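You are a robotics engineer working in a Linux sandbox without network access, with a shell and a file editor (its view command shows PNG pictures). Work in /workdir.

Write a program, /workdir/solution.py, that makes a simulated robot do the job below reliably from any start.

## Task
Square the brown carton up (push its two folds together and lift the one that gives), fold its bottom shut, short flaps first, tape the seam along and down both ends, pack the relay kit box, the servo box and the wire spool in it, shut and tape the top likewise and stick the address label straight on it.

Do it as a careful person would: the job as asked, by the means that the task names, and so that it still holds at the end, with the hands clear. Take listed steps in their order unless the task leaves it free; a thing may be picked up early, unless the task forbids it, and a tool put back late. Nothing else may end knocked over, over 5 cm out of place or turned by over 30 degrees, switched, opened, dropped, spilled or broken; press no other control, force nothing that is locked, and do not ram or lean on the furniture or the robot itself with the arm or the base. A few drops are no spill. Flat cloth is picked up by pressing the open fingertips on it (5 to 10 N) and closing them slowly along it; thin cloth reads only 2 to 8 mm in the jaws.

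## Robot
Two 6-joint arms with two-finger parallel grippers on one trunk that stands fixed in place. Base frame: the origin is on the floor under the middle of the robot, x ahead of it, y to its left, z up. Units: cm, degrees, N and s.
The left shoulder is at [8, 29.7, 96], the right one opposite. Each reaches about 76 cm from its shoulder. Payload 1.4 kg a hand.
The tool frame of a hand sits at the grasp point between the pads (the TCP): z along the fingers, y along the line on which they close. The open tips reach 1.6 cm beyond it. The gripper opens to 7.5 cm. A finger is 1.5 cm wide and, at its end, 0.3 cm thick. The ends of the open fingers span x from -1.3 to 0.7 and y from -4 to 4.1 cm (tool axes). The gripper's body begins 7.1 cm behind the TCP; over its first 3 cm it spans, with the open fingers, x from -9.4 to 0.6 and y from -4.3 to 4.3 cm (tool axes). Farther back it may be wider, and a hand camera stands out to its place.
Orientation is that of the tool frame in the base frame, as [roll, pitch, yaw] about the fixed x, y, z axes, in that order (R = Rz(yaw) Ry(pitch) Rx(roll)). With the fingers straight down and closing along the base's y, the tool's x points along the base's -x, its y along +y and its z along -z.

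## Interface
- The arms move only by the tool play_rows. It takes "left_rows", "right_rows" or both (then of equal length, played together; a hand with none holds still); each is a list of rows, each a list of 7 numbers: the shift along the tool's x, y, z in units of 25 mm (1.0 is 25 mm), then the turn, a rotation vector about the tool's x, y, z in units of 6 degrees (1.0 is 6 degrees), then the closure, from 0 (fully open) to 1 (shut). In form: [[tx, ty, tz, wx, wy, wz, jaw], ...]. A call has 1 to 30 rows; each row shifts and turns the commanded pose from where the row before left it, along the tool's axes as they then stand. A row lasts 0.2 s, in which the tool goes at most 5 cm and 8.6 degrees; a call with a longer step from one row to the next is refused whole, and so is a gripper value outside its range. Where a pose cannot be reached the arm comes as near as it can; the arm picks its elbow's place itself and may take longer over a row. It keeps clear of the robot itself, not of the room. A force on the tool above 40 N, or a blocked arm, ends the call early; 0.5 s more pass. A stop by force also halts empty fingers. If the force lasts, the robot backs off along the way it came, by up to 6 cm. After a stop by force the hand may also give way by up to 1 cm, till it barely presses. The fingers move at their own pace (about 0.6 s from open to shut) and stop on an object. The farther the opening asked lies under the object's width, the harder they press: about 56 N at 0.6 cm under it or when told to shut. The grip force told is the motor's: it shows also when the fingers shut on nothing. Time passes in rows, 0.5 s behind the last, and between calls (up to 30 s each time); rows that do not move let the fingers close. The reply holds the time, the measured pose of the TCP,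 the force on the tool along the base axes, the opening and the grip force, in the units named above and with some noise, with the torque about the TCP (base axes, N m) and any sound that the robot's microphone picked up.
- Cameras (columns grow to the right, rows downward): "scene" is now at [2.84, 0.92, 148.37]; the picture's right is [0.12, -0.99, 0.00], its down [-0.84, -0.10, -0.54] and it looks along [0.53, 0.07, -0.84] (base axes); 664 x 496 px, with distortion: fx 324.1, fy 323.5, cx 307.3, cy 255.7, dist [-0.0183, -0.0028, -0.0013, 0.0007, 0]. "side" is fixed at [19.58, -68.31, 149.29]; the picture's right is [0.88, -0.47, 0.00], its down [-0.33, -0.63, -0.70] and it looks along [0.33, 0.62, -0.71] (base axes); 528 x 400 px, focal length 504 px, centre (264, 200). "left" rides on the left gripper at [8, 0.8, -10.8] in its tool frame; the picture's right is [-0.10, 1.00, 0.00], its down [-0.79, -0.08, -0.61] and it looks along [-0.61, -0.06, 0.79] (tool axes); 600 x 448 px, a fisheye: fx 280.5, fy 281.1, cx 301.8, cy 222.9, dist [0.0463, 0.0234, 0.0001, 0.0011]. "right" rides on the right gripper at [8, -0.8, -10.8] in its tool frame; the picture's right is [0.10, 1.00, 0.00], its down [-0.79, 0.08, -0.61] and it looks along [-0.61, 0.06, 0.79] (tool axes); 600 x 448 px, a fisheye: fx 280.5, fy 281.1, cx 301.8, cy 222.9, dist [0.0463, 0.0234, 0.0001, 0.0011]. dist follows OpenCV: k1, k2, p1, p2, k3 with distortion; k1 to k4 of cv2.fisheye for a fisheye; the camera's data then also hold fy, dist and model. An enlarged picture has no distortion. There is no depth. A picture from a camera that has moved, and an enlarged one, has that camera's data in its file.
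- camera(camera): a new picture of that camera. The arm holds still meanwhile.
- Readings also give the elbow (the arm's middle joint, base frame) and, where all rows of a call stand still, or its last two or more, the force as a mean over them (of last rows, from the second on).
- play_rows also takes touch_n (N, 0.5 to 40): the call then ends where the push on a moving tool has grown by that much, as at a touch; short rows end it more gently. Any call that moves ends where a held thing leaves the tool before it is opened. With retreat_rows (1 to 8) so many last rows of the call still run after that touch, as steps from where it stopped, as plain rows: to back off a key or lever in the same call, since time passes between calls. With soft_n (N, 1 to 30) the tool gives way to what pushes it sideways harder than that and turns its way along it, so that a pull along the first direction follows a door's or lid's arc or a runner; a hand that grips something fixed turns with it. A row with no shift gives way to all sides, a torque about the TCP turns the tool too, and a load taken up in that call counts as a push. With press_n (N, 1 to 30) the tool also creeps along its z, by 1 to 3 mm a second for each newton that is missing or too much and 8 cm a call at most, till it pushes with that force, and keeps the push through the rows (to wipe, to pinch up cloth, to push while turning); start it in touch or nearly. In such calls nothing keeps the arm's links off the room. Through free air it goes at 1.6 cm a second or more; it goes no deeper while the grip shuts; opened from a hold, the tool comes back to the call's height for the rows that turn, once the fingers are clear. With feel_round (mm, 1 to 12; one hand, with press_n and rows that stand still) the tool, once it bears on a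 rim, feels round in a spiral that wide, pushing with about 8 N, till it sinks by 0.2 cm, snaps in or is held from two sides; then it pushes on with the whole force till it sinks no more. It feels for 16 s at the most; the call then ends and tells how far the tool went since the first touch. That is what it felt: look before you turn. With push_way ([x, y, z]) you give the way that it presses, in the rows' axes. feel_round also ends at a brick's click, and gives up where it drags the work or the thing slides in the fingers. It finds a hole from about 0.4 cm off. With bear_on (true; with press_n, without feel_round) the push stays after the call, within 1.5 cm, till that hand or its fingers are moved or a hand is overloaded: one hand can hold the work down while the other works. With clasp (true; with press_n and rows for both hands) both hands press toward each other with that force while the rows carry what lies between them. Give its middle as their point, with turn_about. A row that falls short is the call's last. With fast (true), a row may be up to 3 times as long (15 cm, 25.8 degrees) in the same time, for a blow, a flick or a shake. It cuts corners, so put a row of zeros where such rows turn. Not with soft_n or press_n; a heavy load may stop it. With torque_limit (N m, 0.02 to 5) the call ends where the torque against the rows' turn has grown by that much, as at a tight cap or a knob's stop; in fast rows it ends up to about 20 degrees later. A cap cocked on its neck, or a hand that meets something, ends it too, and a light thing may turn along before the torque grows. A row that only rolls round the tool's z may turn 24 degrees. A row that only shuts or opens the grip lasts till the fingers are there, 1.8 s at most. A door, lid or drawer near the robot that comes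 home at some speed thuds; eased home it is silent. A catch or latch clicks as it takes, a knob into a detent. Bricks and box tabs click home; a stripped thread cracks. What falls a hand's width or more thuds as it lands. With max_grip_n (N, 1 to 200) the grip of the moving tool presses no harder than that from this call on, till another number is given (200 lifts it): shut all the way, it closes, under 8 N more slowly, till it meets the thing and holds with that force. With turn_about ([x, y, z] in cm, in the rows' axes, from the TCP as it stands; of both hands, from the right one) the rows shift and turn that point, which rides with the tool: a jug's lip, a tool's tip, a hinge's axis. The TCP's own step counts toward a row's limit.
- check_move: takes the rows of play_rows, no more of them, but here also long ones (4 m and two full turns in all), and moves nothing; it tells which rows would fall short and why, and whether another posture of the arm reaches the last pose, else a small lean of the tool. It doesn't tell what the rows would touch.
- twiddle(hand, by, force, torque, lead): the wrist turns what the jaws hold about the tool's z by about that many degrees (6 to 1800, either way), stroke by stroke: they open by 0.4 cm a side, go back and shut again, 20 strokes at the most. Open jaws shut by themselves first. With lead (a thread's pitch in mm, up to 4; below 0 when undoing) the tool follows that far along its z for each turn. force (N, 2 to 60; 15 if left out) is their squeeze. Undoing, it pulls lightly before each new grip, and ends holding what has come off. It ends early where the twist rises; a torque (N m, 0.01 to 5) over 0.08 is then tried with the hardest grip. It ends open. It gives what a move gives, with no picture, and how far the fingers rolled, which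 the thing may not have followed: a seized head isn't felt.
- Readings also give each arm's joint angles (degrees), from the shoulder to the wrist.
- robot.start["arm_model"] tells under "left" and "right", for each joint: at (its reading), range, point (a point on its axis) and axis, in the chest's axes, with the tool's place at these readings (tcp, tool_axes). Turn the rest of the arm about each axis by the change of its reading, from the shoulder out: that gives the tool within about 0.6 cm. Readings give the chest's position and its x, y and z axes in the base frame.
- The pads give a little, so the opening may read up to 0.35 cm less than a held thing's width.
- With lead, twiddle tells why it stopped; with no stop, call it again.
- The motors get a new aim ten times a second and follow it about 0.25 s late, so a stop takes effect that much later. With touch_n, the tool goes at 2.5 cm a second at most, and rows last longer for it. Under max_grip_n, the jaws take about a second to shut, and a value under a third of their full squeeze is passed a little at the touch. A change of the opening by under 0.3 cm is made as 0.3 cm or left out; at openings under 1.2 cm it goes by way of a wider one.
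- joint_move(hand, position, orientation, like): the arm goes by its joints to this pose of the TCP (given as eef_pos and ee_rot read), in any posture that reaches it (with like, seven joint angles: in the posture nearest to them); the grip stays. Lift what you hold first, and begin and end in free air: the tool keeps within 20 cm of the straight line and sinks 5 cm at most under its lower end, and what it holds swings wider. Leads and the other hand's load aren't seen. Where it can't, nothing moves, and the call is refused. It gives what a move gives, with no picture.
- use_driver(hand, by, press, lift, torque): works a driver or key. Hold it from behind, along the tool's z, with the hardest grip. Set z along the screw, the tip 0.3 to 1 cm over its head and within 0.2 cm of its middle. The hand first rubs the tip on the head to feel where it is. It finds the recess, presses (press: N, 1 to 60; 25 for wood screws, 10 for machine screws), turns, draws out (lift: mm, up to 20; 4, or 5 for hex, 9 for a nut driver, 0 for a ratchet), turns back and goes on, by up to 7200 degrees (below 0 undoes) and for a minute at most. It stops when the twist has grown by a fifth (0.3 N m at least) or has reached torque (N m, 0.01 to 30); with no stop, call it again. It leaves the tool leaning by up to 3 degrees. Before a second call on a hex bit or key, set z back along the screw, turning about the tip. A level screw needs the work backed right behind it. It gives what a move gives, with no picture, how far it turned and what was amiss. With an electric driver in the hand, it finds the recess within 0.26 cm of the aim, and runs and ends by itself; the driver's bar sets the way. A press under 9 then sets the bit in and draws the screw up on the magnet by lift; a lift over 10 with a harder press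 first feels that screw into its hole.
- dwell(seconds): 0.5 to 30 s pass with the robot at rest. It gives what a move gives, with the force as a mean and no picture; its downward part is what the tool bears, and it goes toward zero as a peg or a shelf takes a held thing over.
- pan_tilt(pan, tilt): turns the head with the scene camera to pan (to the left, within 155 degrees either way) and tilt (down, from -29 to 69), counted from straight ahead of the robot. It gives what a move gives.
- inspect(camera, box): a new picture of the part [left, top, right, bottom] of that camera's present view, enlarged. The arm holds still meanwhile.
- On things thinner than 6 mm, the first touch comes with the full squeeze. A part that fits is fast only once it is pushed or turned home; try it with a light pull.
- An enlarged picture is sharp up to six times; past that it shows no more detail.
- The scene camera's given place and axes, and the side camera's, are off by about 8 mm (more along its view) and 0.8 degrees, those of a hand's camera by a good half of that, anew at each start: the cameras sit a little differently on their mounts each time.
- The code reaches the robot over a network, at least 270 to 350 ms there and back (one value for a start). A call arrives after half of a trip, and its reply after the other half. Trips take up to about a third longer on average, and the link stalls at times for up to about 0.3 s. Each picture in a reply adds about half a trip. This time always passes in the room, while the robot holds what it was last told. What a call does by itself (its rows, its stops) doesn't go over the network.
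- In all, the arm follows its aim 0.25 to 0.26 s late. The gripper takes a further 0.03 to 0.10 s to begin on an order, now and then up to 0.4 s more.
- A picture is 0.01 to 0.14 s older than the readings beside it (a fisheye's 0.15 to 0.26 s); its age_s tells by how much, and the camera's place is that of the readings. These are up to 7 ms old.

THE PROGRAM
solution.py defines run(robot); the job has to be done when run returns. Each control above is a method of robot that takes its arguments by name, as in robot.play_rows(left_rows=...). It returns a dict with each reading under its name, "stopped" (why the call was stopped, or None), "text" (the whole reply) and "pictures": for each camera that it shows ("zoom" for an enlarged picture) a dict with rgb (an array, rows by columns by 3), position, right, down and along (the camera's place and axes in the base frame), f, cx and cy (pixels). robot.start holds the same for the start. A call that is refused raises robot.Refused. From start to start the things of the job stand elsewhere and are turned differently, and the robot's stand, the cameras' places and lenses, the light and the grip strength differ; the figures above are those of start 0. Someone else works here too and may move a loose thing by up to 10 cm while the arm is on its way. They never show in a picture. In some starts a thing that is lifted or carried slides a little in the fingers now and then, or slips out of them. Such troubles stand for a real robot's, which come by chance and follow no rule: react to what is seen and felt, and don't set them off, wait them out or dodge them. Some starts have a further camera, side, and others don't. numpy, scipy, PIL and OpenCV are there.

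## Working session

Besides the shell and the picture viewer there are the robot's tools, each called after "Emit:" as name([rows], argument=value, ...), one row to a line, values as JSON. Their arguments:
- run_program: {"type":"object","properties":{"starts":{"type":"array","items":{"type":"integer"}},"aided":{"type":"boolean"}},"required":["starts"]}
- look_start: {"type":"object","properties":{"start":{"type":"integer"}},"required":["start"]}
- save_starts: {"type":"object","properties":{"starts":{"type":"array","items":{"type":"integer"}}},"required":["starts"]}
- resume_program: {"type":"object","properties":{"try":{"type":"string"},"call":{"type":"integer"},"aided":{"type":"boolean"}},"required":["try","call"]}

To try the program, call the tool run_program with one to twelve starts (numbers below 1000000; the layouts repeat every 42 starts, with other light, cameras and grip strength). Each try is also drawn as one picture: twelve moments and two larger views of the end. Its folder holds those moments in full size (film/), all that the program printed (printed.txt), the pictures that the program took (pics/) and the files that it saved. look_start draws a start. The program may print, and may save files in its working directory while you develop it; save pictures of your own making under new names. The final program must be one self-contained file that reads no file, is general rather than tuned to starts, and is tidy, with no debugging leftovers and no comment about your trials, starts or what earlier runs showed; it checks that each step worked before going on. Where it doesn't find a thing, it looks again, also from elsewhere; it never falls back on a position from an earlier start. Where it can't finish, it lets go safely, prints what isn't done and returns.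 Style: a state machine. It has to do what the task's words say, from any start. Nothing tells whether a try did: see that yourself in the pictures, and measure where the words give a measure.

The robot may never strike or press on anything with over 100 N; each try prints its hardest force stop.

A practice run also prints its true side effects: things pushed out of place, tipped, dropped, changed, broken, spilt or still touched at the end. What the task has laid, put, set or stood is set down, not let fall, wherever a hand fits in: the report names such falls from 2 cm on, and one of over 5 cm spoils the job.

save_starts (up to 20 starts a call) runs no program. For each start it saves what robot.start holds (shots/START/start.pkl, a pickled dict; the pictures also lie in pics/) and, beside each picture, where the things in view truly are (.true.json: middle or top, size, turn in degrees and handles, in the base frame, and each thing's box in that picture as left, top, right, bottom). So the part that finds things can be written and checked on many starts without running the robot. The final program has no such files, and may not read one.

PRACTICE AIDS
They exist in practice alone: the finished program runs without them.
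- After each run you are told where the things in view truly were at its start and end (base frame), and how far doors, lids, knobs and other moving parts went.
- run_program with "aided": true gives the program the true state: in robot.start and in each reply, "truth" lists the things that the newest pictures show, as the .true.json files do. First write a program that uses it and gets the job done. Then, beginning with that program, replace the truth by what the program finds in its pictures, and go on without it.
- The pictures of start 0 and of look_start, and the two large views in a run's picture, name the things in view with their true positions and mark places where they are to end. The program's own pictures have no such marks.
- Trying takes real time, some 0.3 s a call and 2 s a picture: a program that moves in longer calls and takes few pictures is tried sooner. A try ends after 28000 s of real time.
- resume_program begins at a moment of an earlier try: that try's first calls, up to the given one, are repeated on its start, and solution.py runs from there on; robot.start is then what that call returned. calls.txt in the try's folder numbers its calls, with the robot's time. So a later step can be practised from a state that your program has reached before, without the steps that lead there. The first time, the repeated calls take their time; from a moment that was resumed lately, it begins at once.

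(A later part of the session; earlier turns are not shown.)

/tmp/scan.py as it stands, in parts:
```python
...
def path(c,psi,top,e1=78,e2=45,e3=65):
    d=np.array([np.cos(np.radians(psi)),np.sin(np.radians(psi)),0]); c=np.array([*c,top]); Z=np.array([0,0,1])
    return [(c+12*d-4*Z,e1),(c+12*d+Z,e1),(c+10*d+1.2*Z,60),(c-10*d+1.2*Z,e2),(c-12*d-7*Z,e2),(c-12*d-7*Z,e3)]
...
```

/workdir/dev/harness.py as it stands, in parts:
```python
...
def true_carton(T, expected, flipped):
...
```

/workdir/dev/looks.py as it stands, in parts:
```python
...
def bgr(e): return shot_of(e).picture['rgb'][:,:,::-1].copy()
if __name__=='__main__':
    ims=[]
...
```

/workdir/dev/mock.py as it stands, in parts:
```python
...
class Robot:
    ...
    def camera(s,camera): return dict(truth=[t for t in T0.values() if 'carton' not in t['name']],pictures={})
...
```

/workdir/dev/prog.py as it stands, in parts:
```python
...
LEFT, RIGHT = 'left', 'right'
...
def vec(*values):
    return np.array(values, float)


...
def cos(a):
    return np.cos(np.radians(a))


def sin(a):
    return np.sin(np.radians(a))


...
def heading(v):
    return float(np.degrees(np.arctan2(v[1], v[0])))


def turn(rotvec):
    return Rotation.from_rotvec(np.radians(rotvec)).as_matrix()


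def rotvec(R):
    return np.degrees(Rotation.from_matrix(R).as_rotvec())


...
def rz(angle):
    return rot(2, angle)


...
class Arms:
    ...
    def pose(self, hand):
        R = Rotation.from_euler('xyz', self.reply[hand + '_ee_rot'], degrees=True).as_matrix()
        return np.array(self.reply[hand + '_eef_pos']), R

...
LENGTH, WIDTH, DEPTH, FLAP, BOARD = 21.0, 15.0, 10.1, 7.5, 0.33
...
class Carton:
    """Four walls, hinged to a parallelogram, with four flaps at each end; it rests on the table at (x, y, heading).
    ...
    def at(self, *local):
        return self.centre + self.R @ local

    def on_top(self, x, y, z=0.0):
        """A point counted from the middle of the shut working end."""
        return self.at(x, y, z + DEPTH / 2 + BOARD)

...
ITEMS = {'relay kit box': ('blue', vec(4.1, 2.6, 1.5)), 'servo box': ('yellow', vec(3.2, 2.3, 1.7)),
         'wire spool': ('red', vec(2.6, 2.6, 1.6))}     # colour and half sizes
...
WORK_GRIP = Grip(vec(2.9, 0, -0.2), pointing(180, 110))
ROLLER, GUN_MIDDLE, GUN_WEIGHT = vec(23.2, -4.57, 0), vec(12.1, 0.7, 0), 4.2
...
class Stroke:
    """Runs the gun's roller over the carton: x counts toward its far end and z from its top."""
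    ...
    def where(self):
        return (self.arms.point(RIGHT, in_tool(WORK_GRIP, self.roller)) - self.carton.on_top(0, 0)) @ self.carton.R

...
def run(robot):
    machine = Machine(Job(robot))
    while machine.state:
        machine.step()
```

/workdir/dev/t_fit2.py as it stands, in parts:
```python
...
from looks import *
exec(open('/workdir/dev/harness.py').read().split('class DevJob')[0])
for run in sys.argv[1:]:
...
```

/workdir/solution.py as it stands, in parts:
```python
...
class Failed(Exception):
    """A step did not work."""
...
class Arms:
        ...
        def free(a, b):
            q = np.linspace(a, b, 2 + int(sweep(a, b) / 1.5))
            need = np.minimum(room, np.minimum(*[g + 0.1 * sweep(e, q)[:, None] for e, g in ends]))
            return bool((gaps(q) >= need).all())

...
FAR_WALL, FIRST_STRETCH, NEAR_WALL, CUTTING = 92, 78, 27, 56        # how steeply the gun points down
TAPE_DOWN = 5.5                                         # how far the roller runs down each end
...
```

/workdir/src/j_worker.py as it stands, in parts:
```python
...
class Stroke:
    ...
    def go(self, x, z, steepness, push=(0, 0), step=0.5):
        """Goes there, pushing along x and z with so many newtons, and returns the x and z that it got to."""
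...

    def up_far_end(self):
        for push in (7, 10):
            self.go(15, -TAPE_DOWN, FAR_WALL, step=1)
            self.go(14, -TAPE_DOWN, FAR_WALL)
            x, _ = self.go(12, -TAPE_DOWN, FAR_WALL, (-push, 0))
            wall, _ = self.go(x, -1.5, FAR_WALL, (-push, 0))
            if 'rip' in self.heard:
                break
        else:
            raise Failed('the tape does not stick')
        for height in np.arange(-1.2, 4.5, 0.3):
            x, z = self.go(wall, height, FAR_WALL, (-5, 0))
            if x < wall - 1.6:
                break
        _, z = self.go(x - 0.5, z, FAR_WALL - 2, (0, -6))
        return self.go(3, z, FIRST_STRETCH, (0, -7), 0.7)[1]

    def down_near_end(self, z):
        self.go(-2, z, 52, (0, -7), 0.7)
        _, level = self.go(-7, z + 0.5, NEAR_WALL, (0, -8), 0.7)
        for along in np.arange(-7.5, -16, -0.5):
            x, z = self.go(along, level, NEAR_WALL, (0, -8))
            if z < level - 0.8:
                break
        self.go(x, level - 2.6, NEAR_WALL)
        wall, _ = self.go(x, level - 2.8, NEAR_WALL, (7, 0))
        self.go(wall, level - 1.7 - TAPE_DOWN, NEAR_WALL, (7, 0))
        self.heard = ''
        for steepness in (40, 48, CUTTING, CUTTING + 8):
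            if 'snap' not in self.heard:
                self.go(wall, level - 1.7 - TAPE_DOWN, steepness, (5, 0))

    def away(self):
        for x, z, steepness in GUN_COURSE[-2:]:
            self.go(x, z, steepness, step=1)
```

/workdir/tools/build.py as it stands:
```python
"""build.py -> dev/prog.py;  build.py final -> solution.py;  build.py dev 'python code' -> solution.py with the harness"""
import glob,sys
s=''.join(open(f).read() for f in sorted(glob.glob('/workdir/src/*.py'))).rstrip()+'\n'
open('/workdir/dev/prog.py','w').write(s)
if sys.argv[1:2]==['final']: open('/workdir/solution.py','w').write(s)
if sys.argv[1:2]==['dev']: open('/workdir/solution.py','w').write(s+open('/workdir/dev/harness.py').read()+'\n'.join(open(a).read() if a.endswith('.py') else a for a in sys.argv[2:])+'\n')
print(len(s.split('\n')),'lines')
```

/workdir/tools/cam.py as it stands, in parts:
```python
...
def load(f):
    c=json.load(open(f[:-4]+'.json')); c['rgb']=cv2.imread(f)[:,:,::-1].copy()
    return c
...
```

```bash
cd /workdir; cat src/d_shot.py src/e_things.py
```

```text
# ---------------------------------------------------------------- pictures

TABLE = 74.0                                            # height of the table top
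CUBE = np.stack(grid((-1, 1), (-1, 1), (-1, 1)), -1)
DIRECTIONS = np.stack([cos(np.arange(0, 360, 7.5)), sin(np.arange(0, 360, 7.5))])


def cuboid(half, centre=(0, 0, 0)):
    return CUBE * half + centre


def cylinder(radius, half, centre=(0, 0, 0)):
    a, z = grid(range(0, 360, 10), (-half, half))
    return np.stack([radius * cos(a), radius * sin(a), z], -1) + centre


def placed(points, place):
    """Points of a thing that stands on the table at (x, y, heading)."""
    return points @ rz(place[2]).T + vec(place[0], place[1], TABLE)


def disc(radius):
    size = 2 * max(1, int(round(radius))) + 1
    return cv2.getStructuringElement(cv2.MORPH_ELLIPSE, (size, size))


class Shot:
    """A picture with its camera; colours are log ratios against the grey of the table."""

    def __init__(self, picture, mount=np.zeros(6), grey=None, arms=np.zeros((0, 4))):
        self.picture = picture
        self.height, self.width = picture['rgb'].shape[:2]
        self.mounted(mount)
        self.focal, self.middle = vec(picture['f'], picture.get('fy', picture['f'])), vec(picture['cx'], picture['cy'])
        self.free = ~self.covered(arms)
        logs = np.log(cv2.GaussianBlur(picture['rgb'].astype(np.float32), (0, 0), 0.7) + 8)
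        tones = np.stack([logs[..., 0] - logs[..., 1], logs[..., 2] - logs[..., 1], logs.mean(-1)], -1)
        if grey is None:
            some = tones[::4, ::4].reshape(-1, 3)
            some = some[(np.abs(some[:, 0] - 0.03) < 0.17) & (np.abs(some[:, 1] + 0.08) < 0.22)]
            grey = np.median(some[some[:, 2] >= np.median(some[:, 2])], 0)
        self.grey = grey
        self.red, self.blue, self.light = np.moveaxis(tones - grey, -1, 0)

    def mounted(self, mount):
        """Corrects the camera's given place by a shift and a turn in its own axes."""
        axes = np.array([self.picture[k] for k in ('right', 'down', 'along')], float)
        self.origin, self.axes = self.picture['position'] + mount[:3] @ axes, turn(mount[3:]).T @ axes
        return self

    def _bend(self, plane):
        model, k = self.picture.get('model'), self.picture.get('dist')
        r2 = (plane ** 2).sum(-1, keepdims=True)
        if model == 'fisheye':
            angle = np.arctan(np.sqrt(r2))
            return plane * angle * np.polyval([*k[::-1], 1], angle ** 2) / np.maximum(np.sqrt(r2), 1e-9)
        if model == 'radial':
            r2, p = np.minimum(r2, 4), vec(k[3], k[2])
            return plane * (np.polyval([k[4], k[1], k[0], 1], r2) + 2 * (plane @ p)[..., None]) + r2 * p
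        return plane

    def pixels(self, points):
        v = (points - self.origin) @ self.axes.T
        return self._bend(v[..., :2] / np.maximum(v[..., 2:], 1e-3)) * self.focal + self.middle

    def rays(self, pixels):
        plane = bent = (pixels - self.middle) / self.focal
        if self.picture.get('model') == 'fisheye':
            angle = radius = np.maximum(np.linalg.norm(bent, axis=-1, keepdims=True), 1e-9)
            for _ in range(12):
                angle = (angle + radius / np.polyval([*self.picture['dist'][::-1], 1], angle ** 2)) / 2
            plane = bent / radius * np.tan(np.minimum(angle, 1.5))
        else:
            for _ in range(5):
                plane = plane + bent - self._bend(plane)
        return unit(np.concatenate([plane, np.ones_like(plane[..., :1])], -1) @ self.axes)

    def shadow(self, points, z=TABLE):
        """Where the lines of sight through the points meet the level z."""
        way = points - self.origin
        return (self.origin + way * (z - self.origin[2]) / np.minimum(way[..., 2:], -1e-3))[..., :2]

    def ground(self, pixels, z=TABLE):
        return self.shadow(self.origin + self.rays(pixels), z)

    def scale(self, points):
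        """Pixels to the centimetre."""
        return self.focal[0] / np.linalg.norm(points - self.origin, axis=-1)

    def shows(self, points):
        pixels = self.pixels(points)
        return ((pixels > 1) & (pixels < (self.width - 2, self.height - 2))).all(-1)

    def sample(self, image, points, order=1):
        pixels = self.pixels(points)
        return ndimage.map_coordinates(image.astype(np.float32), [pixels[..., 1], pixels[..., 0]], order=order, mode='nearest')

    def area(self, points):
        """The mask of the convex outline of some points."""
        mask = np.zeros((self.height, self.width), np.uint8)
        pixels = np.clip(self.pixels(points), -3000, 3000).astype(np.int32)
        return cv2.fillConvexPoly(mask, cv2.convexHull(pixels), 1) > 0

    def covered(self, balls):
        mask = np.zeros((self.height, self.width), np.uint8)
        balls = balls[(balls[:, :3] - self.origin) @ self.axes[2] > 8]
        for pixel, radius in zip(self.pixels(balls[:, :3]), 1.15 * balls[:, 3] * self.scale(balls[:, :3])):
            cv2.circle(mask, (int(pixel[0]), int(pixel[1])), int(radius), 1, -1)
        return mask > 0

    def colour(self, name):
        r, b, light = self.red, self.blue, self.light
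        if name == 'card':
            return (r > 0.07) & (r < 0.28) & (r - b > 0.25) & (b > -0.45) & (b < -0.8 * r) & (light < 0.1)
        if name == 'tape':
            return (r > 0.26) & (b < -0.4) & (b > -1.0) & (r < 0.6)
        if name == 'red':
            return (r > 0.42) & (b > -0.3 * r - 0.1)
        if name == 'yellow':
            return (b < -0.5) & (r < 0.23)
        if name == 'blue':
            return b - r > 0.5
        if name == 'dark':
            return (light < -0.7) & (r - b < 0.2)
        return (np.abs(r) < 0.08) & (np.abs(b) < 0.12) & (light > -0.35)

    def blobs(self, mask, least, most, z=TABLE):
        """Outlines (in pixels) of the patches whose hulls cover so many square centimetres at the level z."""
        found = []
        for contour in cv2.findContours(mask.astype(np.uint8), cv2.RETR_EXTERNAL, cv2.CHAIN_APPROX_SIMPLE)[0]:
            if cv2.contourArea(contour) > 12:
                pixels = contour[:, 0].astype(float)
                size = cv2.contourArea(cv2.convexHull(self.ground(pixels, z).astype(np.float32)))
                if least < size < most:
                    found.append((size, pixels))
        return [pixels for _, pixels in sorted(found, key=lambda blob: -blob[0])]

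    def misfit(self, outline, points):
        """By how much the points stand out beyond an outline, in each direction."""
        grown = 0.5 / self.scale(points.mean(0))
        return (self.shadow(points) @ DIRECTIONS).max(0) - (self.ground(outline) @ DIRECTIONS).max(0) - grown

    def fit(self, outline, shape, headings):
        """The place (x, y, heading) at which a convex shape has this outline, and the misfit left."""
        seen = (self.ground(outline) @ DIRECTIONS).max(0) + 0.5 / self.scale(np.r_[self.ground(outline).mean(0), TABLE])
        middle = self.ground((outline.min(0) + outline.max(0)) / 2, TABLE + shape[:, 2].mean())

        def misfit(place):
            return (self.shadow(placed(shape, place)) @ DIRECTIONS).max(0) - seen

        starts = [np.r_[middle - (rz(a) @ shape.mean(0))[:2], a] for a in headings]
        best = optimize.least_squares(misfit, min(starts, key=lambda place: misfit(place).std()), loss='cauchy', f_scale=0.3)
        return best.x, float(np.abs(best.fun).mean())


# ---------------------------------------------------------------- finding the things on the table

ITEMS = {'relay kit box': ('blue', vec(4.1, 2.6, 1.5)), 'servo box': ('yellow', vec(3.2, 2.3, 1.7)),
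         'wire spool': ('red', vec(2.6, 2.6, 1.6))}     # colour and half sizes
SPOOL = 'wire spool'
LABEL = vec(5.7, 3.8, 0)
FEED_HEIGHT = 7.5
HANDLE, ROLL = vec(6.2, 1.0, 2.0), vec(12.9, 1.45, 0)   # the gun, from the middle of its handle, x toward the nose
GUN_HEIGHT, ROLL_RADIUS = 2.9, 5.3


def best_of(fits, within):
    fits = [fit for fit in fits if fit[1] < within]
    return min(fits, key=lambda fit: fit[1])[0] if fits else None


def closed(mask, radius):
    return cv2.morphologyEx(mask.astype(np.uint8), cv2.MORPH_CLOSE, disc(radius)) > 0


def opened(mask, radius):
    return cv2.morphologyEx(mask.astype(np.uint8), cv2.MORPH_OPEN, disc(radius)) > 0


def item_shape(name, floor=0.0):
    half = ITEMS[name][1]
    return (cylinder(half[0], half[2]) if name == SPOOL else cuboid(half)) + (floor + half[2]) * Z


def find_item(shot, name, floor=0.0, within=0.45):
    mask = shot.colour(ITEMS[name][0])
    if name == SPOOL:
        body = opened(closed(mask | shot.colour('dark'), 1), 1)
        parts = ndimage.label(body)[0]
        mask = body & np.isin(parts, np.flatnonzero(np.bincount(parts[mask], minlength=1) > 10))
    fits = [shot.fit(blob, item_shape(name, floor), range(0, 180, 15)) for blob in shot.blobs(closed(mask, 2), 12, 400)[:6]]
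    return best_of(fits, within)


def find_label(shot):
    """The label on its feeder, heading away from its free end."""
    fits = []
    for feeder in shot.blobs(opened(shot.colour('dark'), 1), 110, 520):
        inside = cv2.fillConvexPoly(np.zeros_like(shot.light, np.uint8), cv2.convexHull(feeder.astype(np.int32)), 1) > 0
        radius = 0.45 * shot.scale(np.r_[shot.ground(feeder).mean(0), TABLE])
        paper = opened(closed(inside & (shot.light > -0.35), radius), 2 * radius)
        for blob in shot.blobs(paper, 60, 120, TABLE + FEED_HEIGHT):
            place, misfit = shot.fit(blob, cuboid(LABEL, FEED_HEIGHT * Z), range(0, 180, 15))
            ends = [placed(cuboid(vec(5, 6, 3.75), vec(3.3, 0, 3.75)), place + vec(0, 0, a)) for a in (0, 180)]
            place[2] = wrap(place[2] + 180 * np.argmin([np.abs(shot.misfit(feeder, end)).mean() for end in ends]))
            fits.append((place, misfit))
    return best_of(fits, 0.45)


def find_gun(shot):
    """The tape gun lying on its side."""
    drum, grip = cylinder(ROLL_RADIUS, 2.4, ROLL + GUN_HEIGHT * Z), cuboid(HANDLE, GUN_HEIGHT * Z)
    fits = []
    for roll in shot.blobs(opened(shot.colour('tape'), 1), 80, 240):
        for handle in shot.blobs(opened(shot.colour('red'), 1), 20, 110):
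            a, b = (shot.ground((blob.min(0) + blob.max(0)) / 2, TABLE + GUN_HEIGHT) for blob in (handle, roll))
            if 10 < np.linalg.norm(b - a) < 16:
                fit = optimize.least_squares(
                    lambda place: np.r_[shot.misfit(roll, placed(drum, place)), shot.misfit(handle, placed(grip, place))],
                    np.r_[a, heading(b - a) - heading(ROLL)], loss='cauchy', f_scale=0.3)
                fits.append((fit.x, np.abs(fit.fun).mean()))
    return best_of(fits, 0.6)


def find_flat(shot):
    """The flat carton, heading from the fold that stays down to the fold that lifts."""
    mask = shot.colour('card')
    radius = shot.scale(np.r_[shot.ground(vec(shot.width, shot.height) / 2), TABLE])
    shape = Carton(vec(0, 0, 0), 90, 2).points.reshape(-1, 3) - TABLE * Z
    fits = [shot.fit(blob, shape, range(0, 180, 10)) for blob in shot.blobs(opened(closed(mask, 0.5 * radius), 1), 600, 1300)]
    place = best_of(fits, 0.8)
    if place is not None:
        x, y = grid(np.arange(1.5, 4.6, 0.15), np.r_[-11.5:-6:0.5, 6.5:12:0.5])
        slots = [shot.sample(shot.light, placed(np.stack([-x, y, 0 * x + 1], -1), place + vec(0, 0, a))) for a in (0, 180)]
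        place[2] = wrap(place[2] + 180 * np.argmin([slot.reshape(-1, 22).min(0).mean() for slot in slots]))
    return place


def find_edge(shot, near, known):
    """The table's near edge as (x, y, heading across the table): the line that best parts table from floor."""
    x, y = grid(np.arange(-40, 40.1, 1), np.arange(-40, 40.1, 1))
    points = np.stack([x + near[0], y + near[1], 0 * x + TABLE], -1)[np.hypot(x, y) < 40]
    points = points[shot.shows(points) & (shot.sample(known | ~shot.free, points, 0) == 0)]
    vote = np.where(shot.sample(shot.colour('table'), points, 0) > 0, 1.0, -1.0)
    best = []
    for course in heading(near) + np.arange(-50, 51, 1.0):
        depth = points @ rz(course)[:, 0]
        order = np.argsort(depth)
        before = -np.cumsum(vote[order])
        before[depth[order] > near @ rz(course)[:, 0]] = -np.inf
        best.append((before.max(), depth[order][before.argmax()], course))
    _, depth, course = max(best)
    return vec(depth * cos(course), depth * sin(course), course)


def find_leaflet(shot, edge, known):
    """The foot of the leaflet: the largest patch of print outside the `known` mask."""
    busy = cv2.morphologyEx(shot.light.astype(np.float32), cv2.MORPH_GRADIENT, np.ones((3, 3))) > 0.13
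    radius = shot.scale(np.r_[shot.ground(vec(shot.width, shot.height) / 2), TABLE])
    paper = closed(shot.light > -0.3, radius)
    blobs = shot.blobs(opened(closed(busy & paper & shot.free & ~known, 3 * radius), 4 * radius), 700, 6000)
    if not blobs:
        return None
    local = shot.ground(blobs[0]) @ rz(edge[2])[:2, :2]
    foot = local[local[:, 0] < local[:, 0].min() + 10]
    return np.r_[rz(edge[2])[:2, :2] @ (foot[:, 0].min(), (foot[:, 1].min() + foot[:, 1].max()) / 2), edge[2]]
```

```bash
cd /workdir; cat > dev/x_trace.py <<'E'
def true_gun(job, T):
    t = T.get('red tape gun')
    if not t: return None
    H = np.array(t['handles'][0]); d = np.array(t['centre']) - H; G0 = job.arms.pose(RIGHT)[1] @ WORK_GRIP.R.T @ rz(-4)
    def res(v):
        G = turn(v) @ G0; hd = vec(cos(t['yaw']), sin(t['yaw']), 0)
        return np.r_[(G @ vec(9.4, 1.8, 0) - d) / .05, (G[2, 2] - cos(t['tilt'])) / .006, np.cross(hd, G[:, 0])[2] / .006, v / 10]
    G = turn(optimize.least_squares(res, np.zeros(3)).x) @ G0 @ rz(4)
    return H, G
_go = Stroke.go
def traced(s, x, z, e, push=(0, 0), step=0.5):
    n = len(JOB[0].robot.heard)
    r = _go(s, x, z, e, push, step)
    job = JOB[0]; heard = job.robot.heard[n:]
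    reply = job.robot.robot.camera(camera='right'); job.robot.n += 1
    T = {t['name']: t for t in reply.get('truth') or []}
    g = true_gun(job, T); tc = true_carton(T, s.carton, job.bottom_done)
    out = 'go %.1f %.1f e%d %s sd%.1f m%s' % (x, z, e, push, s.side, s.where())
    if g:
        G = s.carton.R.T @ g[1]
        out += ' T%s e%d y%d r%d' % ((g[0] + g[1] @ ROLLER - s.carton.on_top(0, 0)) @ s.carton.R, np.degrees(np.arctan2(-G[2, 0], G[2, 1])), heading(np.cross(Z, G[:, 2])), np.degrees(np.arcsin(G[2, 2])))
    if tc: out += ' c%s f%s' % (np.r_[((tc.centre - s.carton.centre) @ s.carton.R)[:2], tc.place[2] - s.carton.place[2]], tc.flaps[[0, 2]].round().astype(int))
    print(out, *heard)
    return r
Stroke.go = traced
JOB = []
def RESUMED(job): JOB.append(job)
E
python3 tools/build.py dev dev/x_trace.py 'STOP_AT="turn_over"' 'MAX_FAILS=0' 'QUIET=True'; python3 - <<'E'
import pickle
f=open('/workdir/runs/058_start11/state4.pkl','rb')
while True:
    try: e=pickle.load(f)
    except EOFError: break
    print(e[8],e[6],e[0][0]*5)
E
```

```text
2116 lines
fold_long 120 353.0
fold_long 149 446.70000000000005
fetch_gun 150 447.8
tape 170 492.9
turn_over 233 646.5
stand_up 249 707.3
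pick 259 737.7
shift 263 741.8
pick 274 770.5
put 292 812.8999999999999
pick 304 843.5
put 313 861.3
pick 327 898.0
put 336 914.9
pick 350 948.9
fold_short 351 950.0
fold_short 364 1012.1000000000001
```

```bash
cd /workdir; nproc; grep -n "86[01]\.[0-9] s" runs/058_start11/calls.txt; cat > dev/t_put.py <<'E'
import sys,pickle; sys.path.insert(0,'dev')
from prog import *
exec(open('dev/harness.py').read())
def load(run):
    f=open('runs/%s/looks.pkl'%run.replace('_','_start'),'rb'); L=[]
    while True:
        try: L.append(pickle.load(f))
        except EOFError: return L
if __name__=='__main__':
  L=load(sys.argv[1])
  for i,e in enumerate(L):
    if e[1]!='put' or e[0]=='scene': continue
    c=Carton(*e[8]); t=true_carton(e[9],c,True) or c; h='left'
    loc=lambda p,c=t:(np.array(p)-c.at(0,0,-DEPTH/2))@c.R
    p,R=e[7][h]; a,Ra=e[10]['aim'][h]
    print(i,e[0],'carton',t.place-c.place,t.flaps[:4].round(),'aim',loc(a),'meas',loc(p),'z',R[:,2]@t.R*57,'err',rotvec(R@Ra.T)@t.R,'open',e[10]['opening'][h],
          [(n[:3],loc(e[9][n]['centre']),e[9][n].get('tilt',0)) for n in ITEMS if n in e[9] and np.abs(loc(e[9][n]['centre']))[:2].max()<10])
E
python3 dev/t_put.py 058_11
```

```text
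2
310:310 860.2 s play_rows
311:311 861.3 s play_rows
29 zoom carton [-0.1  0.   0.7] [1. 1. 1. 0.] aim [ 4.   0.7 24.3] meas [ 3.8  0.4 23.8] z [ 13.2  14.1 -53.6] err [-1.2  0.6  0.7] open 5.21 [('rel', array([ 1.5,  0.5, 21.6]), 19)]
30 hand carton [-0.1  0.   0.7] [1. 1. 1. 0.] aim [ 4.   0.7 24.3] meas [ 3.8  0.4 23.8] z [ 13.2  14.1 -53.6] err [-1.2  0.6  0.7] open 5.21 [('rel', array([ 1.5,  0.5, 21.6]), 19)]
31 hand carton [ 0.3 -0.1 -1.1] [1. 1. 1. 1.] aim [3.3 3.5 5.3] meas [3.4 3.2 5.3] z [ 13.   13.3 -53.9] err [-0.6  0.4  0.9] open 5.21 [('rel', array([0.8, 3.1, 3.2]), 18)]
32 hand carton [ 0.8 -0.3 -3.4] [1. 1. 1. 0.] aim [ 4.4  0.1 24.3] meas [ 4.2  0.3 23.9] z [ 12.3  16.1 -53.3] err [0.  0.5 0.1] open 6.12 [('rel', array([1.1, 2.9, 1.8]), 3)]
33 zoom carton [0. 0. 0.] [ 2. -0.  2.  2.] aim [-26.5 -17.5  65.6] meas [-26.2 -17.5  65.1] z [-37.9  42.4   4. ] err [-0.3 -1.1 -0.2] open 6.12 [('rel', array([0.9, 3.7, 1.6]), 3)]
38 zoom carton [-0.1  0.2  0.5] [1. 1. 1. 0.] aim [-4.3  0.5 23.1] meas [-4.   0.2 22.6] z [-18.6   6.8 -53.4] err [-0.7 -0.9  0.4] open 4.48 [('rel', array([1.1, 2.9, 1.8]), 3), ('ser', array([-3.9,  0.6, 20.5]), 6)]
39 hand carton [-0.1  0.2  0.5] [1. 1. 1. 0.] aim [-4.3  0.5 23.1] meas [-4.   0.2 22.6] z [-18.6   6.8 -53.4] err [-0.7 -0.9  0.4] open 4.48 [('rel', array([1.1, 2.9, 1.8]), 3), ('ser', array([-3.9,  0.6, 20.5]), 6)]
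40 hand carton [-0.8  0.7 -3.7] [  0.   2. -11.   0.] aim [-3.5 -3.3  4.1] meas [-3.4 -0.7  5.7] z [-19.1  -1.6 -53.7] err [ 6.6  0.  -0. ] open 4.48 [('rel', array([1. , 3. , 1.8]), 3), ('ser', array([-3.9,  0.1,  4.8]), 2)]
41 hand carton [-0.8  0.7 -3.8] [ 0.  1. -1.  0.] aim [-4.6  1.1 23.1] meas [-4.3  1.3 22.4] z [-19.2   6.3 -53.3] err [ 0.2 -0.8  0.2] open 5.4 [('rel', array([1.1, 3. , 1.8]), 3), ('ser', array([-4.3, -3.9,  2.7]), 90)]
42 zoom carton [0. 0. 0.] [2. 2. 2. 2.] aim [-24.9 -20.2  65.6] meas [-25.  -20.5  64.9] z [-41.4  39.    3.9] err [-1.1 -0.4  0.8] open 5.4 [('rel', array([1.3, 1.9, 1.6]), 3), ('ser', array([-4.4, -4.7,  2.5]), 90)]
47 zoom carton [-0.1  0.   0.1] [ 0.  1. -1.  0.] aim [ 4.2  0.4 23.2] meas [ 4.1  0.2 22.6] z [ 16.1   6.9 -54.2] err [-0.6  0.7 -0.3] open 5.02 [('rel', array([1. , 3. , 1.8]), 3), ('ser', array([-4.3, -3.9,  2.7]), 90), ('wir', array([ 4.1, -0.2, 20.9]), 7)]
48 hand carton [-0.1  0.   0.1] [ 0.  1. -1.  0.] aim [ 4.2  0.4 23.2] meas [ 4.1  0.2 22.6] z [ 16.1   6.9 -54.2] err [-0.6  0.7 -0.3] open 5.02 [('rel', array([1. , 3. , 1.8]), 3), ('ser', array([-4.3, -3.9,  2.7]), 90), ('wir', array([ 4.1, -0.2, 21. ]), 7)]
49 hand carton [-0.4  0.3 -1.8] [-1.  1. -6.  1.] aim [ 3.4 -3.   4.3] meas [ 3.5 -2.8  4.4] z [ 17.   -5.5 -54.1] err [ 0.5 -0.1  0.5] open 5.02 [('rel', array([1. , 3. , 1.8]), 3), ('ser', array([-4.4, -3.9,  2.8]), 90), ('wir', array([ 3.4, -3.4,  3.1]), 10)]
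50 hand carton [-0.3  1.  -3.5] [-1.  1. -1. -1.] aim [ 4.5  1.6 23.2] meas [ 4.3  1.6 22.6] z [ 15.5   8.5 -54.2] err [-0.1  0.7  0. ] open 5.93 [('rel', array([0.9, 3.5, 1.7]), 3), ('ser', array([-4.3, -3.9,  2.6]), 90), ('wir', array([ 3.5, -2.9,  1.9]), 0)]
51 zoom carton [0. 0. 0.] [ 2.  2. -1.  2.] aim [-23.7 -20.8  65.6] meas [-23.7 -20.7  64.9] z [-43.2  37.    3.6] err [-0.5 -1.4 -0.4] open 5.93 [('rel', array([0.7, 2.4, 1.6]), 3), ('ser', array([-4.9, -4.6,  2.5]), 90), ('wir', array([ 2.9, -4.1,  1.8]), 0)]
```

```bash
cd /workdir
python3 - <<'E'
import re
s=open('src/j_worker.py').read()
old=s[s.index('    def up_far_end(self):'):s.index('    def away(self):')]
open('dev/x_old.py','w').write('class Old:\n'+old+"if int(os.path.basename(os.getcwd())[:3]) % 2 == 0: Stroke.up_far_end, Stroke.down_near_end = Old.up_far_end, Old.down_near_end\n")
new='''    def up_far_end(self):
        for push in (7, 10):
            self.go(15, -TAPE_DOWN, FAR_WALL, step=1)
            self.go(14, -TAPE_DOWN, FAR_WALL)
            x, _ = self.go(12, -TAPE_DOWN, FAR_WALL, (-push, 0))
            wall, _ = self.go(x, -1, FAR_WALL, (-push, 0))
            if 'rip' in self.heard:
                break
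        else:
            raise Failed('the tape does not stick')
        for height in np.arange(-0.6, 3, 0.4):
            x, z = self.go(wall, height, FAR_WALL, (min(1.5 * height - 3.5, -2.5), 0))
            if x < wall - 1.3:
                break
        _, z = self.go(min(x, wall - 2), z, FAR_WALL - 2, (0, -7))
        return self.along((7, 5, 3), (86, 82, FIRST_STRETCH), z)

    def along(self, places, slopes, z):
        """Rolls along the top, each step pressing anew from the height that it has found."""
        for x, steepness in zip(places, slopes):
            _, z = self.go(x, z, steepness, (0, -8), 0.7)
        return z

    def down_near_end(self, z):
        level = self.along(np.linspace(1, -7, 5), np.linspace(FIRST_STRETCH, NEAR_WALL, 6)[1:], z)
        for along in np.arange(-8, -16, -0.5):
            x, z = self.go(along, level, NEAR_WALL, (0, -8))
            if z < level - 0.8:
                break
        self.go(x, level - 2.6, NEAR_WALL)
        wall, _ = self.go(x, level - 2.8, NEAR_WALL, (7, 0))
        self.go(wall, level - 1.7 - TAPE_DOWN, NEAR_WALL, (7, 0))
        self.heard = ''
        for steepness in (40, 48, CUTTING, CUTTING + 8):
            if 'snap' not in self.heard:
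                self.go(wall, level - 1.7 - TAPE_DOWN, steepness, (5, 0))

'''
open('src/j_worker.py','w').write(s.replace(old,new))
E
python3 tools/build.py dev dev/x_trace.py dev/x_old.py 'STOP_AT="turn_over"' 'MAX_FAILS=0' 'QUIET=True'; python3 -c "
import ast;ast.parse(open('solution.py').read())"
```

```text
2121 lines
```

Emit:
resume_program(try="058_start11", call=168, aided=true)

```text
start 11: the program ran to its end; ended at 669 s after 98 calls; force stops 0; side effects: none; picture: runs/059_start11/film.png
truly, at the start (base frame, cm): brown carton middle [44.5, -8.5, 74.2], turned -90.0 degrees; relay kit box middle [50.6, 24.2, 75.5], turned -28.0 degrees; brown carton inside top [40.0, -8.5, 81.8], turned -90.0 degrees; servo box middle [30.6, 17.1, 75.7], turned 8.0 degrees; wire spool middle [39.3, 26.0, 75.6], turned 77.0 degrees; address label middle [55.5, 12.5, 81.5], turned -90.0 degrees; brown carton left bottom flap middle [36.0, -5.5, 74.8], turned to 0.0 degrees (shut 90.0, open 0.0); brown carton front bottom flap middle [35.6, -8.5, 74.2], turned to 0.0 degrees (shut 90.0, open 0.0); brown carton left wall middle [44.5, -5.5, 74.8], turned to 2.0 degrees (shut 90.0, open 0.0); brown carton back bottom flap middle [35.6, -23.5, 75.1], turned to 0.0 degrees (shut 90.0, open 0.0); brown carton right bottom flap middle [36.0, -26.5, 74.4], turned to -0.0 degrees (shut 90.0, open 0.0); brown carton back wall middle [44.5, -23.5, 75.1], turned to 178.0 degrees (shut 90.0, open 0.0); brown carton left top flap middle [53.0, -5.5, 74.8], turned to 0.0 degrees (shut 90.0, open 0.0); brown carton right wall middle [44.5, -26.5, 74.4], turned to 2.0 degrees (shut 90.0, open 0.0); brown carton front top flap middle [53.4, -8.5, 74.2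], turned to 0.0 degrees (shut 90.0, open 0.0); label feeder middle [58.1, 12.5, 77.7], turned -90.0 degrees
truly, at the end (base frame, cm): brown carton middle [35.8, -17.8, 86.6], turned -48.0 degrees; relay kit box middle [50.6, 24.2, 75.5], turned -28.0 degrees; brown carton inside top [41.5, -12.7, 91.1], turned -48.0 degrees; servo box middle [30.6, 17.1, 75.7], turned 8.0 degrees; wire spool middle [39.3, 26.0, 75.6], turned 77.0 degrees; address label middle [55.5, 12.5, 81.5], turned -90.0 degrees
truly, parts that move: brown carton left bottom flap turns from 90 (shut) to 0 (open) degrees: 0 at the start, 0 to 91.9 on the way, 91.8 at the end; brown carton front bottom flap turns from 90 (shut) to 0 (open) degrees: 0 at the start, 0 to 90.4 on the way, 90.3 at the end; brown carton left wall turns from 90 (shut) to 0 (open) degrees: 2 at the start, 2 to 90.4 on the way, 89.2 at the end; brown carton back bottom flap turns from 90 (shut) to 0 (open) degrees: 0 at the start, 0 to 90.4 on the way, 90.4 at the end; brown carton right bottom flap turns from 90 (shut) to 0 (open) degrees: -0 at the start, -0 to 91.4 on the way, 91.3 at the end; brown carton back wall turns from 90 (shut) to 0 (open) degrees: 178 at the start, 89.6 to 178 on the way, 90.8 at the end; brown carton left top flap turns from 90 (shut) to 0 (open) degrees: 0 at the start, 0 to 0 on the way, 0 at the end; brown carton right wall turns from 90 (shut) to 0 (open) degrees: 2 at the start, 2 to 90.4 on the way, 89.2 at the end
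.6] f[90 90] rip
go 1.0 1.0 e67 (0, -8) sd0.3 m[ 1.5 -0.1  0.9] T[ 1.9 -0.7  1.2] e65 y-2 r0 c[-0.   0.2 -0.6] f[90 90] rip
go -1.0 0.9 e57 (0, -8) sd0.4 m[-0.4 -0.4  0.8] T[ 0.1 -1.1  1.3] e54 y-2 r0 c[-0.   0.2 -0.6] f[90 90] rip
go -3.0 0.8 e47 (0, -8) sd0.6 m[-2.2 -0.5  0.8] T[-1.6 -1.   1.2] e43 y-1 r1 c[-0.   0.2 -0.6] f[90 90] rip
go -5.0 0.8 e37 (0, -8) sd0.7 m[-4.3 -0.3  0.7] T[-3.8 -1.   1.3] e33 y-1 r1 c[-0.   0.2 -0.6] f[90 90] rip, rip
go -7.0 0.7 e27 (0, -8) sd0.7 m[-6.3 -0.   0.7] T[-5.7 -0.8  1.4] e22 y-1 r0 c[-0.   0.2 -0.6] f[90 90] rip
go -8.0 0.7 e27 (0, -8) sd0.5 m[-7.6  0.5  0.7] T[-7.1 -0.2  1.3] e23 y-1 r0 c[-0.   0.2 -0.6] f[90 90]
go -8.5 0.7 e27 (0, -8) sd0.3 m[-8.3  0.5  0.7] T[-7.7 -0.2  1.3] e23 y0 r0 c[-0.   0.2 -0.6] f[90 90] rip
go -9.0 0.7 e27 (0, -8) sd0.2 m[-8.9  0.5  0.7] T[-8.4 -0.1  1.4] e23 y0 r0 c[-0.   0.2 -0.6] f[90 90]
go -9.5 0.7 e27 (0, -8) sd0.1 m[-9.4  0.3  0.7] T[-8.9 -0.3  1.2] e24 y0 r0 c[-0.   0.2 -0.6] f[90 90] rip
go -10.0 0.7 e27 (0, -8) sd-0.0 m[-9.9  0.2  0.7] T[-9.5 -0.3  1.3] e23 y0 r0 c[-0.   0.2 -0.6] f[90 90]
go -10.5 0.7 e27 (0, -8) sd-0.1 m[-10.5   0.1   0.7] T[-10.   -0.3   1.3] e23 y0 r0 c[-0.   0.2 -0.6] f[90 90]
go -11.0 0.7 e27 (0, -8) sd-0.2 m[-11.8   0.4   0.2] T[-13.5   0.4  -1.5] e31 y0 r-2 c[-0.   0.2 -0.6] f[90 90]
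go -11.5 0.7 e27 (0, -8) sd-0.6 m[-14.5   1.   -2. ] T[-13.9   0.7  -1.7] e31 y0 r-2 c[-0.   0.2 -0.6] f[90 90]
go -14.5 -1.9 e27 (0, 0) sd-0.4 m[-14.8  -0.5  -2.3] T[-14.3  -0.9  -1.9] e25 y0 r-1 c[-0.   0.2 -0.6] f[90 90]
go -14.5 -2.1 e27 (7, 0) sd0.4 m[-12.   -2.2  -0.2] T[-11.9  -2.5   0.2] e19 y-3 r0 c[-0.   0.2 -0.6] f[90 90]
go -12.0 -6.5 e27 (7, 0) sd0.6 m[-11.   -0.6  -6.1] T[-11.   -0.8  -5.8] e24 y-1 r-1 c[1.  0.4 2.5] f[90 90] rip
go -12.0 -6.5 e40 (5, 0) sd0.6 m[-11.1   0.   -6.1] T[-11.   -0.2  -6. ] e37 y-2 r-1 c[1.  0.4 2.5] f[90 90]
go -12.0 -6.5 e48 (5, 0) sd0.5 m[-11.1   0.3  -6.1] T[-10.9  -0.2  -5.9] e44 y-2 r-1 c[1.  0.4 2.5] f[90 90] snap
go -16.0 -1.0 e56 (0, 0) sd0.2 m[-15.9   0.7  -0.9] T[-15.5   0.2  -0.9] e54 y-1 r0 c[1.  0.4 2.5] f[90 90]
go -16.0 6.0 e56 (0, 0) sd0.0 m[-16.1   0.6   6.3] T[-15.5  -0.    6.4] e54 y-1 r-1 c[1.  0.4 2.5] f[90 90]
  see [ 41.7 -12.8 -48.5] t0 c88 f[ 82  38  63 125   0   0   0   0] off [ 1.1 -0.5  2.4]
tape: the tape does not hold the flaps
  see [ 41.7 -12.8 -48.5] t0 c90 f[ 85  38  63 -18   0   0   0   0] off [0. 0. 0.]
end fetch_gun @267 t=665 rip, rip rip rip rip rip rip rip rip rip, rip rip rip rip rip snap
```

Emit:
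resume_program(try="058_start11", call=168, aided=true)

```text
start 11: the program ran to its end; ended at 670 s after 97 calls; force stops 0; side effects: none; picture: runs/060_start11/film.png
truly, at the start (base frame, cm): brown carton middle [44.5, -8.5, 74.2], turned -90.0 degrees; relay kit box middle [50.6, 24.2, 75.5], turned -28.0 degrees; brown carton inside top [40.0, -8.5, 81.8], turned -90.0 degrees; servo box middle [30.6, 17.1, 75.7], turned 8.0 degrees; wire spool middle [39.3, 26.0, 75.6], turned 77.0 degrees; address label middle [55.5, 12.5, 81.5], turned -90.0 degrees; brown carton left bottom flap middle [36.0, -5.5, 74.8], turned to 0.0 degrees (shut 90.0, open 0.0); brown carton front bottom flap middle [35.6, -8.5, 74.2], turned to 0.0 degrees (shut 90.0, open 0.0); brown carton left wall middle [44.5, -5.5, 74.8], turned to 2.0 degrees (shut 90.0, open 0.0); brown carton back bottom flap middle [35.6, -23.5, 75.1], turned to 0.0 degrees (shut 90.0, open 0.0); brown carton right bottom flap middle [36.0, -26.5, 74.4], turned to -0.0 degrees (shut 90.0, open 0.0); brown carton back wall middle [44.5, -23.5, 75.1], turned to 178.0 degrees (shut 90.0, open 0.0); brown carton left top flap middle [53.0, -5.5, 74.8], turned to 0.0 degrees (shut 90.0, open 0.0); brown carton right wall middle [44.5, -26.5, 74.4], turned to 2.0 degrees (shut 90.0, open 0.0); brown carton front top flap middle [53.4, -8.5, 74.2], turned to 0.0 degrees (shut 90.0, open 0.0); label feeder middle [58.1, 12.5, 77.7], turned -90.0 degrees
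truly, at the end (base frame, cm): brown carton middle [35.3, -17.1, 86.6], turned -50.0 degrees; relay kit box middle [50.6, 24.2, 75.5], turned -28.0 degrees; brown carton inside top [41.2, -12.2, 91.1], turned -50.0 degrees; servo box middle [30.6, 17.1, 75.7], turned 8.0 degrees; wire spool middle [39.3, 26.0, 75.6], turned 77.0 degrees; address label middle [55.5, 12.5, 81.5], turned -90.0 degrees
truly, parts that move: brown carton left bottom flap turns from 90 (shut) to 0 (open) degrees: 0 at the start, 0 to 93.2 on the way, 92 at the end; brown carton front bottom flap turns from 90 (shut) to 0 (open) degrees: 0 at the start, 0 to 90.5 on the way, 90.2 at the end; brown carton left wall turns from 90 (shut) to 0 (open) degrees: 2 at the start, 2 to 89.4 on the way, 89.3 at the end; brown carton back bottom flap turns from 90 (shut) to 0 (open) degrees: 0 at the start, 0 to 90.5 on the way, 90.4 at the end; brown carton right bottom flap turns from 90 (shut) to 0 (open) degrees: -0 at the start, -0 to 92.5 on the way, 92.5 at the end; brown carton back wall turns from 90 (shut) to 0 (open) degrees: 178 at the start, 90.6 to 178 on the way, 90.7 at the end; brown carton left top flap turns from 90 (shut) to 0 (open) degrees: 0 at the start, 0 to 0 on the way, 0 at the end; brown carton right wall turns from 90 (shut) to 0 (open) degrees: 2 at the start, 2 to 89.4 on the way, 89.3 at the end
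9 e92 (-5, 0) sd0.2 m[ 7.5 -0.5  1.6] T[ 6.5 -1.7  1.6] e99 y2 r1 c[-0.1  0.3 -0.4] f[90 87]
go 7.0 1.6 e90 (0, -6) sd0.7 m[ 5.1 -1.4  1. ] T[ 5.4 -1.9  1.2] e92 y-2 r3 c[-0.1  0.3 -0.4] f[90 87]
go 3.0 1.0 e78 (0, -7) sd0.7 m[ 4.  -0.1  0.8] T[ 4.5 -0.9  1.2] e75 y-3 r1 c[-0.1  1.3 -0.5] f[90 87]
go -2.0 0.8 e52 (0, -7) sd0.7 m[-1.7  0.1  0.8] T[-1.1 -0.6  1.2] e49 y-2 r0 c[-0.1  1.2 -0.4] f[90 90] snap, rip, rip
go -7.0 1.3 e27 (0, -8) sd0.6 m[-7.   0.3  0.7] T[-6.6 -0.6  1.3] e24 y-1 r1 c[-0.1  1.2 -0.4] f[90 90]
go -7.5 0.7 e27 (0, -8) sd0.5 m[-7.2  0.3  0.7] T[-6.7 -0.6  1.4] e23 y-1 r1 c[-0.1  1.2 -0.4] f[90 90]
go -8.0 0.7 e27 (0, -8) sd0.4 m[-7.8  0.3  0.7] T[-7.3 -0.5  1.4] e23 y0 r0 c[-0.1  1.2 -0.4] f[90 90]
go -8.5 0.7 e27 (0, -8) sd0.3 m[-8.4  0.3  0.7] T[-8.  -0.5  1.3] e23 y-1 r0 c[-0.1  1.1 -0.5] f[90 90]
go -9.0 0.7 e27 (0, -8) sd0.2 m[-9.   0.3  0.7] T[-8.6 -0.5  1.2] e24 y0 r0 c[-0.1  1.1 -0.4] f[90 90]
go -9.5 0.7 e27 (0, -8) sd0.1 m[-9.5  0.1  0.7] T[-9.  -0.7  1.3] e23 y0 r0 c[-0.1  1.1 -0.5] f[90 90]
go -10.0 0.7 e27 (0, -8) sd0.0 m[-10.    0.2   0.7] T[-9.6 -0.6  1.2] e24 y0 r0 c[-0.1  1.1 -0.4] f[90 90]
go -10.5 0.7 e27 (0, -8) sd-0.0 m[-10.6   0.1   0.8] T[-10.1  -0.7   1.4] e23 y-1 r0 c[-0.1  1.1 -0.4] f[90 90] snap
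go -11.0 0.7 e27 (0, -8) sd-0.2 m[-13.    0.7  -1. ] T[-13.5   0.1  -1.4] e31 y0 r-2 c[-0.1  1.1 -0.4] f[90 90]
go -13.0 -1.9 e27 (0, 0) sd-0.1 m[-13.3  -0.4  -2.2] T[-12.9  -0.9  -1.7] e25 y-1 r0 c[-0.1  1.1 -0.4] f[90 90]
go -13.0 -2.1 e27 (7, 0) sd0.2 m[-12.1  -1.   -1.6] T[-12.1  -1.5  -1.2] e23 y-2 r0 c[-0.1  1.1 -0.4] f[90 90]
go -12.1 -6.5 e27 (7, 0) sd0.4 m[-11.7  -0.4  -6.5] T[-11.7  -0.8  -6.1] e25 y-1 r-1 c[0.3 1.2 0.9] f[90 90]
go -12.1 -6.5 e40 (5, 0) sd0.4 m[-11.7  -0.1  -6.2] T[-11.5  -0.6  -5.9] e37 y-2 r0 c[0.3 1.2 0.9] f[90 90]
go -12.1 -6.5 e48 (5, 0) sd0.3 m[-11.7   0.2  -6.1] T[-11.8  -0.3  -5.9] e46 y-2 r0 c[0.4 1.2 0.7] f[90 90]
go -12.1 -6.5 e56 (5, 0) sd0.0 m[-12.    0.8  -5.6] T[-12.1   0.2  -5.5] e54 y0 r-1 c[0.4 1.2 0.8] f[90 90]
go -12.1 -6.5 e64 (5, 0) sd-0.5 m[-12.4   1.5  -4.9] T[-12.6   0.9  -4.9] e64 y-2 r-3 c[0.4 1.2 1. ] f[90 90]
go -16.0 -1.0 e56 (0, 0) sd-0.3 m[-16.7  -0.3  -0.9] T[-16.2  -1.1  -0.8] e55 y-1 r0 c[0.4 1.2 0.8] f[90 90]
go -16.0 6.0 e56 (0, 0) sd-0.3 m[-16.7  -0.1   6.3] T[-16.2  -1.    6.3] e54 y-1 r0 c[0.4 1.2 0.8] f[90 90]
  see [ 41.3 -12.3 -49.4] t0 c89 f[ 88  82  87 -17   0   0   0   0] off [ 0.7 -0.   1.5]
end turn_over @267 t=666 rip rip snap, rip, rip snap
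```

```bash
cd /workdir; ls -l --time-style=full-iso runs/059* runs/060* | grep -E "solution|printed|state4"
```

```text
-rw-r--r-- 1 agent agent    4008 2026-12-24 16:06:37.756795063 +0000 printed.txt
-rw-r--r-- 1 agent agent  114522 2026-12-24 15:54:58.352048471 +0000 solution.py
-rw-r--r-- 1 agent agent 1980946 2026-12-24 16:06:37.756795063 +0000 state4.pkl
-rw-r--r-- 1 agent agent    3780 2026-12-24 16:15:36.836795063 +0000 printed.txt
-rw-r--r-- 1 agent agent  114522 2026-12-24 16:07:24.048795063 +0000 solution.py
-rw-r--r-- 1 agent agent 1980946 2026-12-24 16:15:36.836795063 +0000 state4.pkl
```

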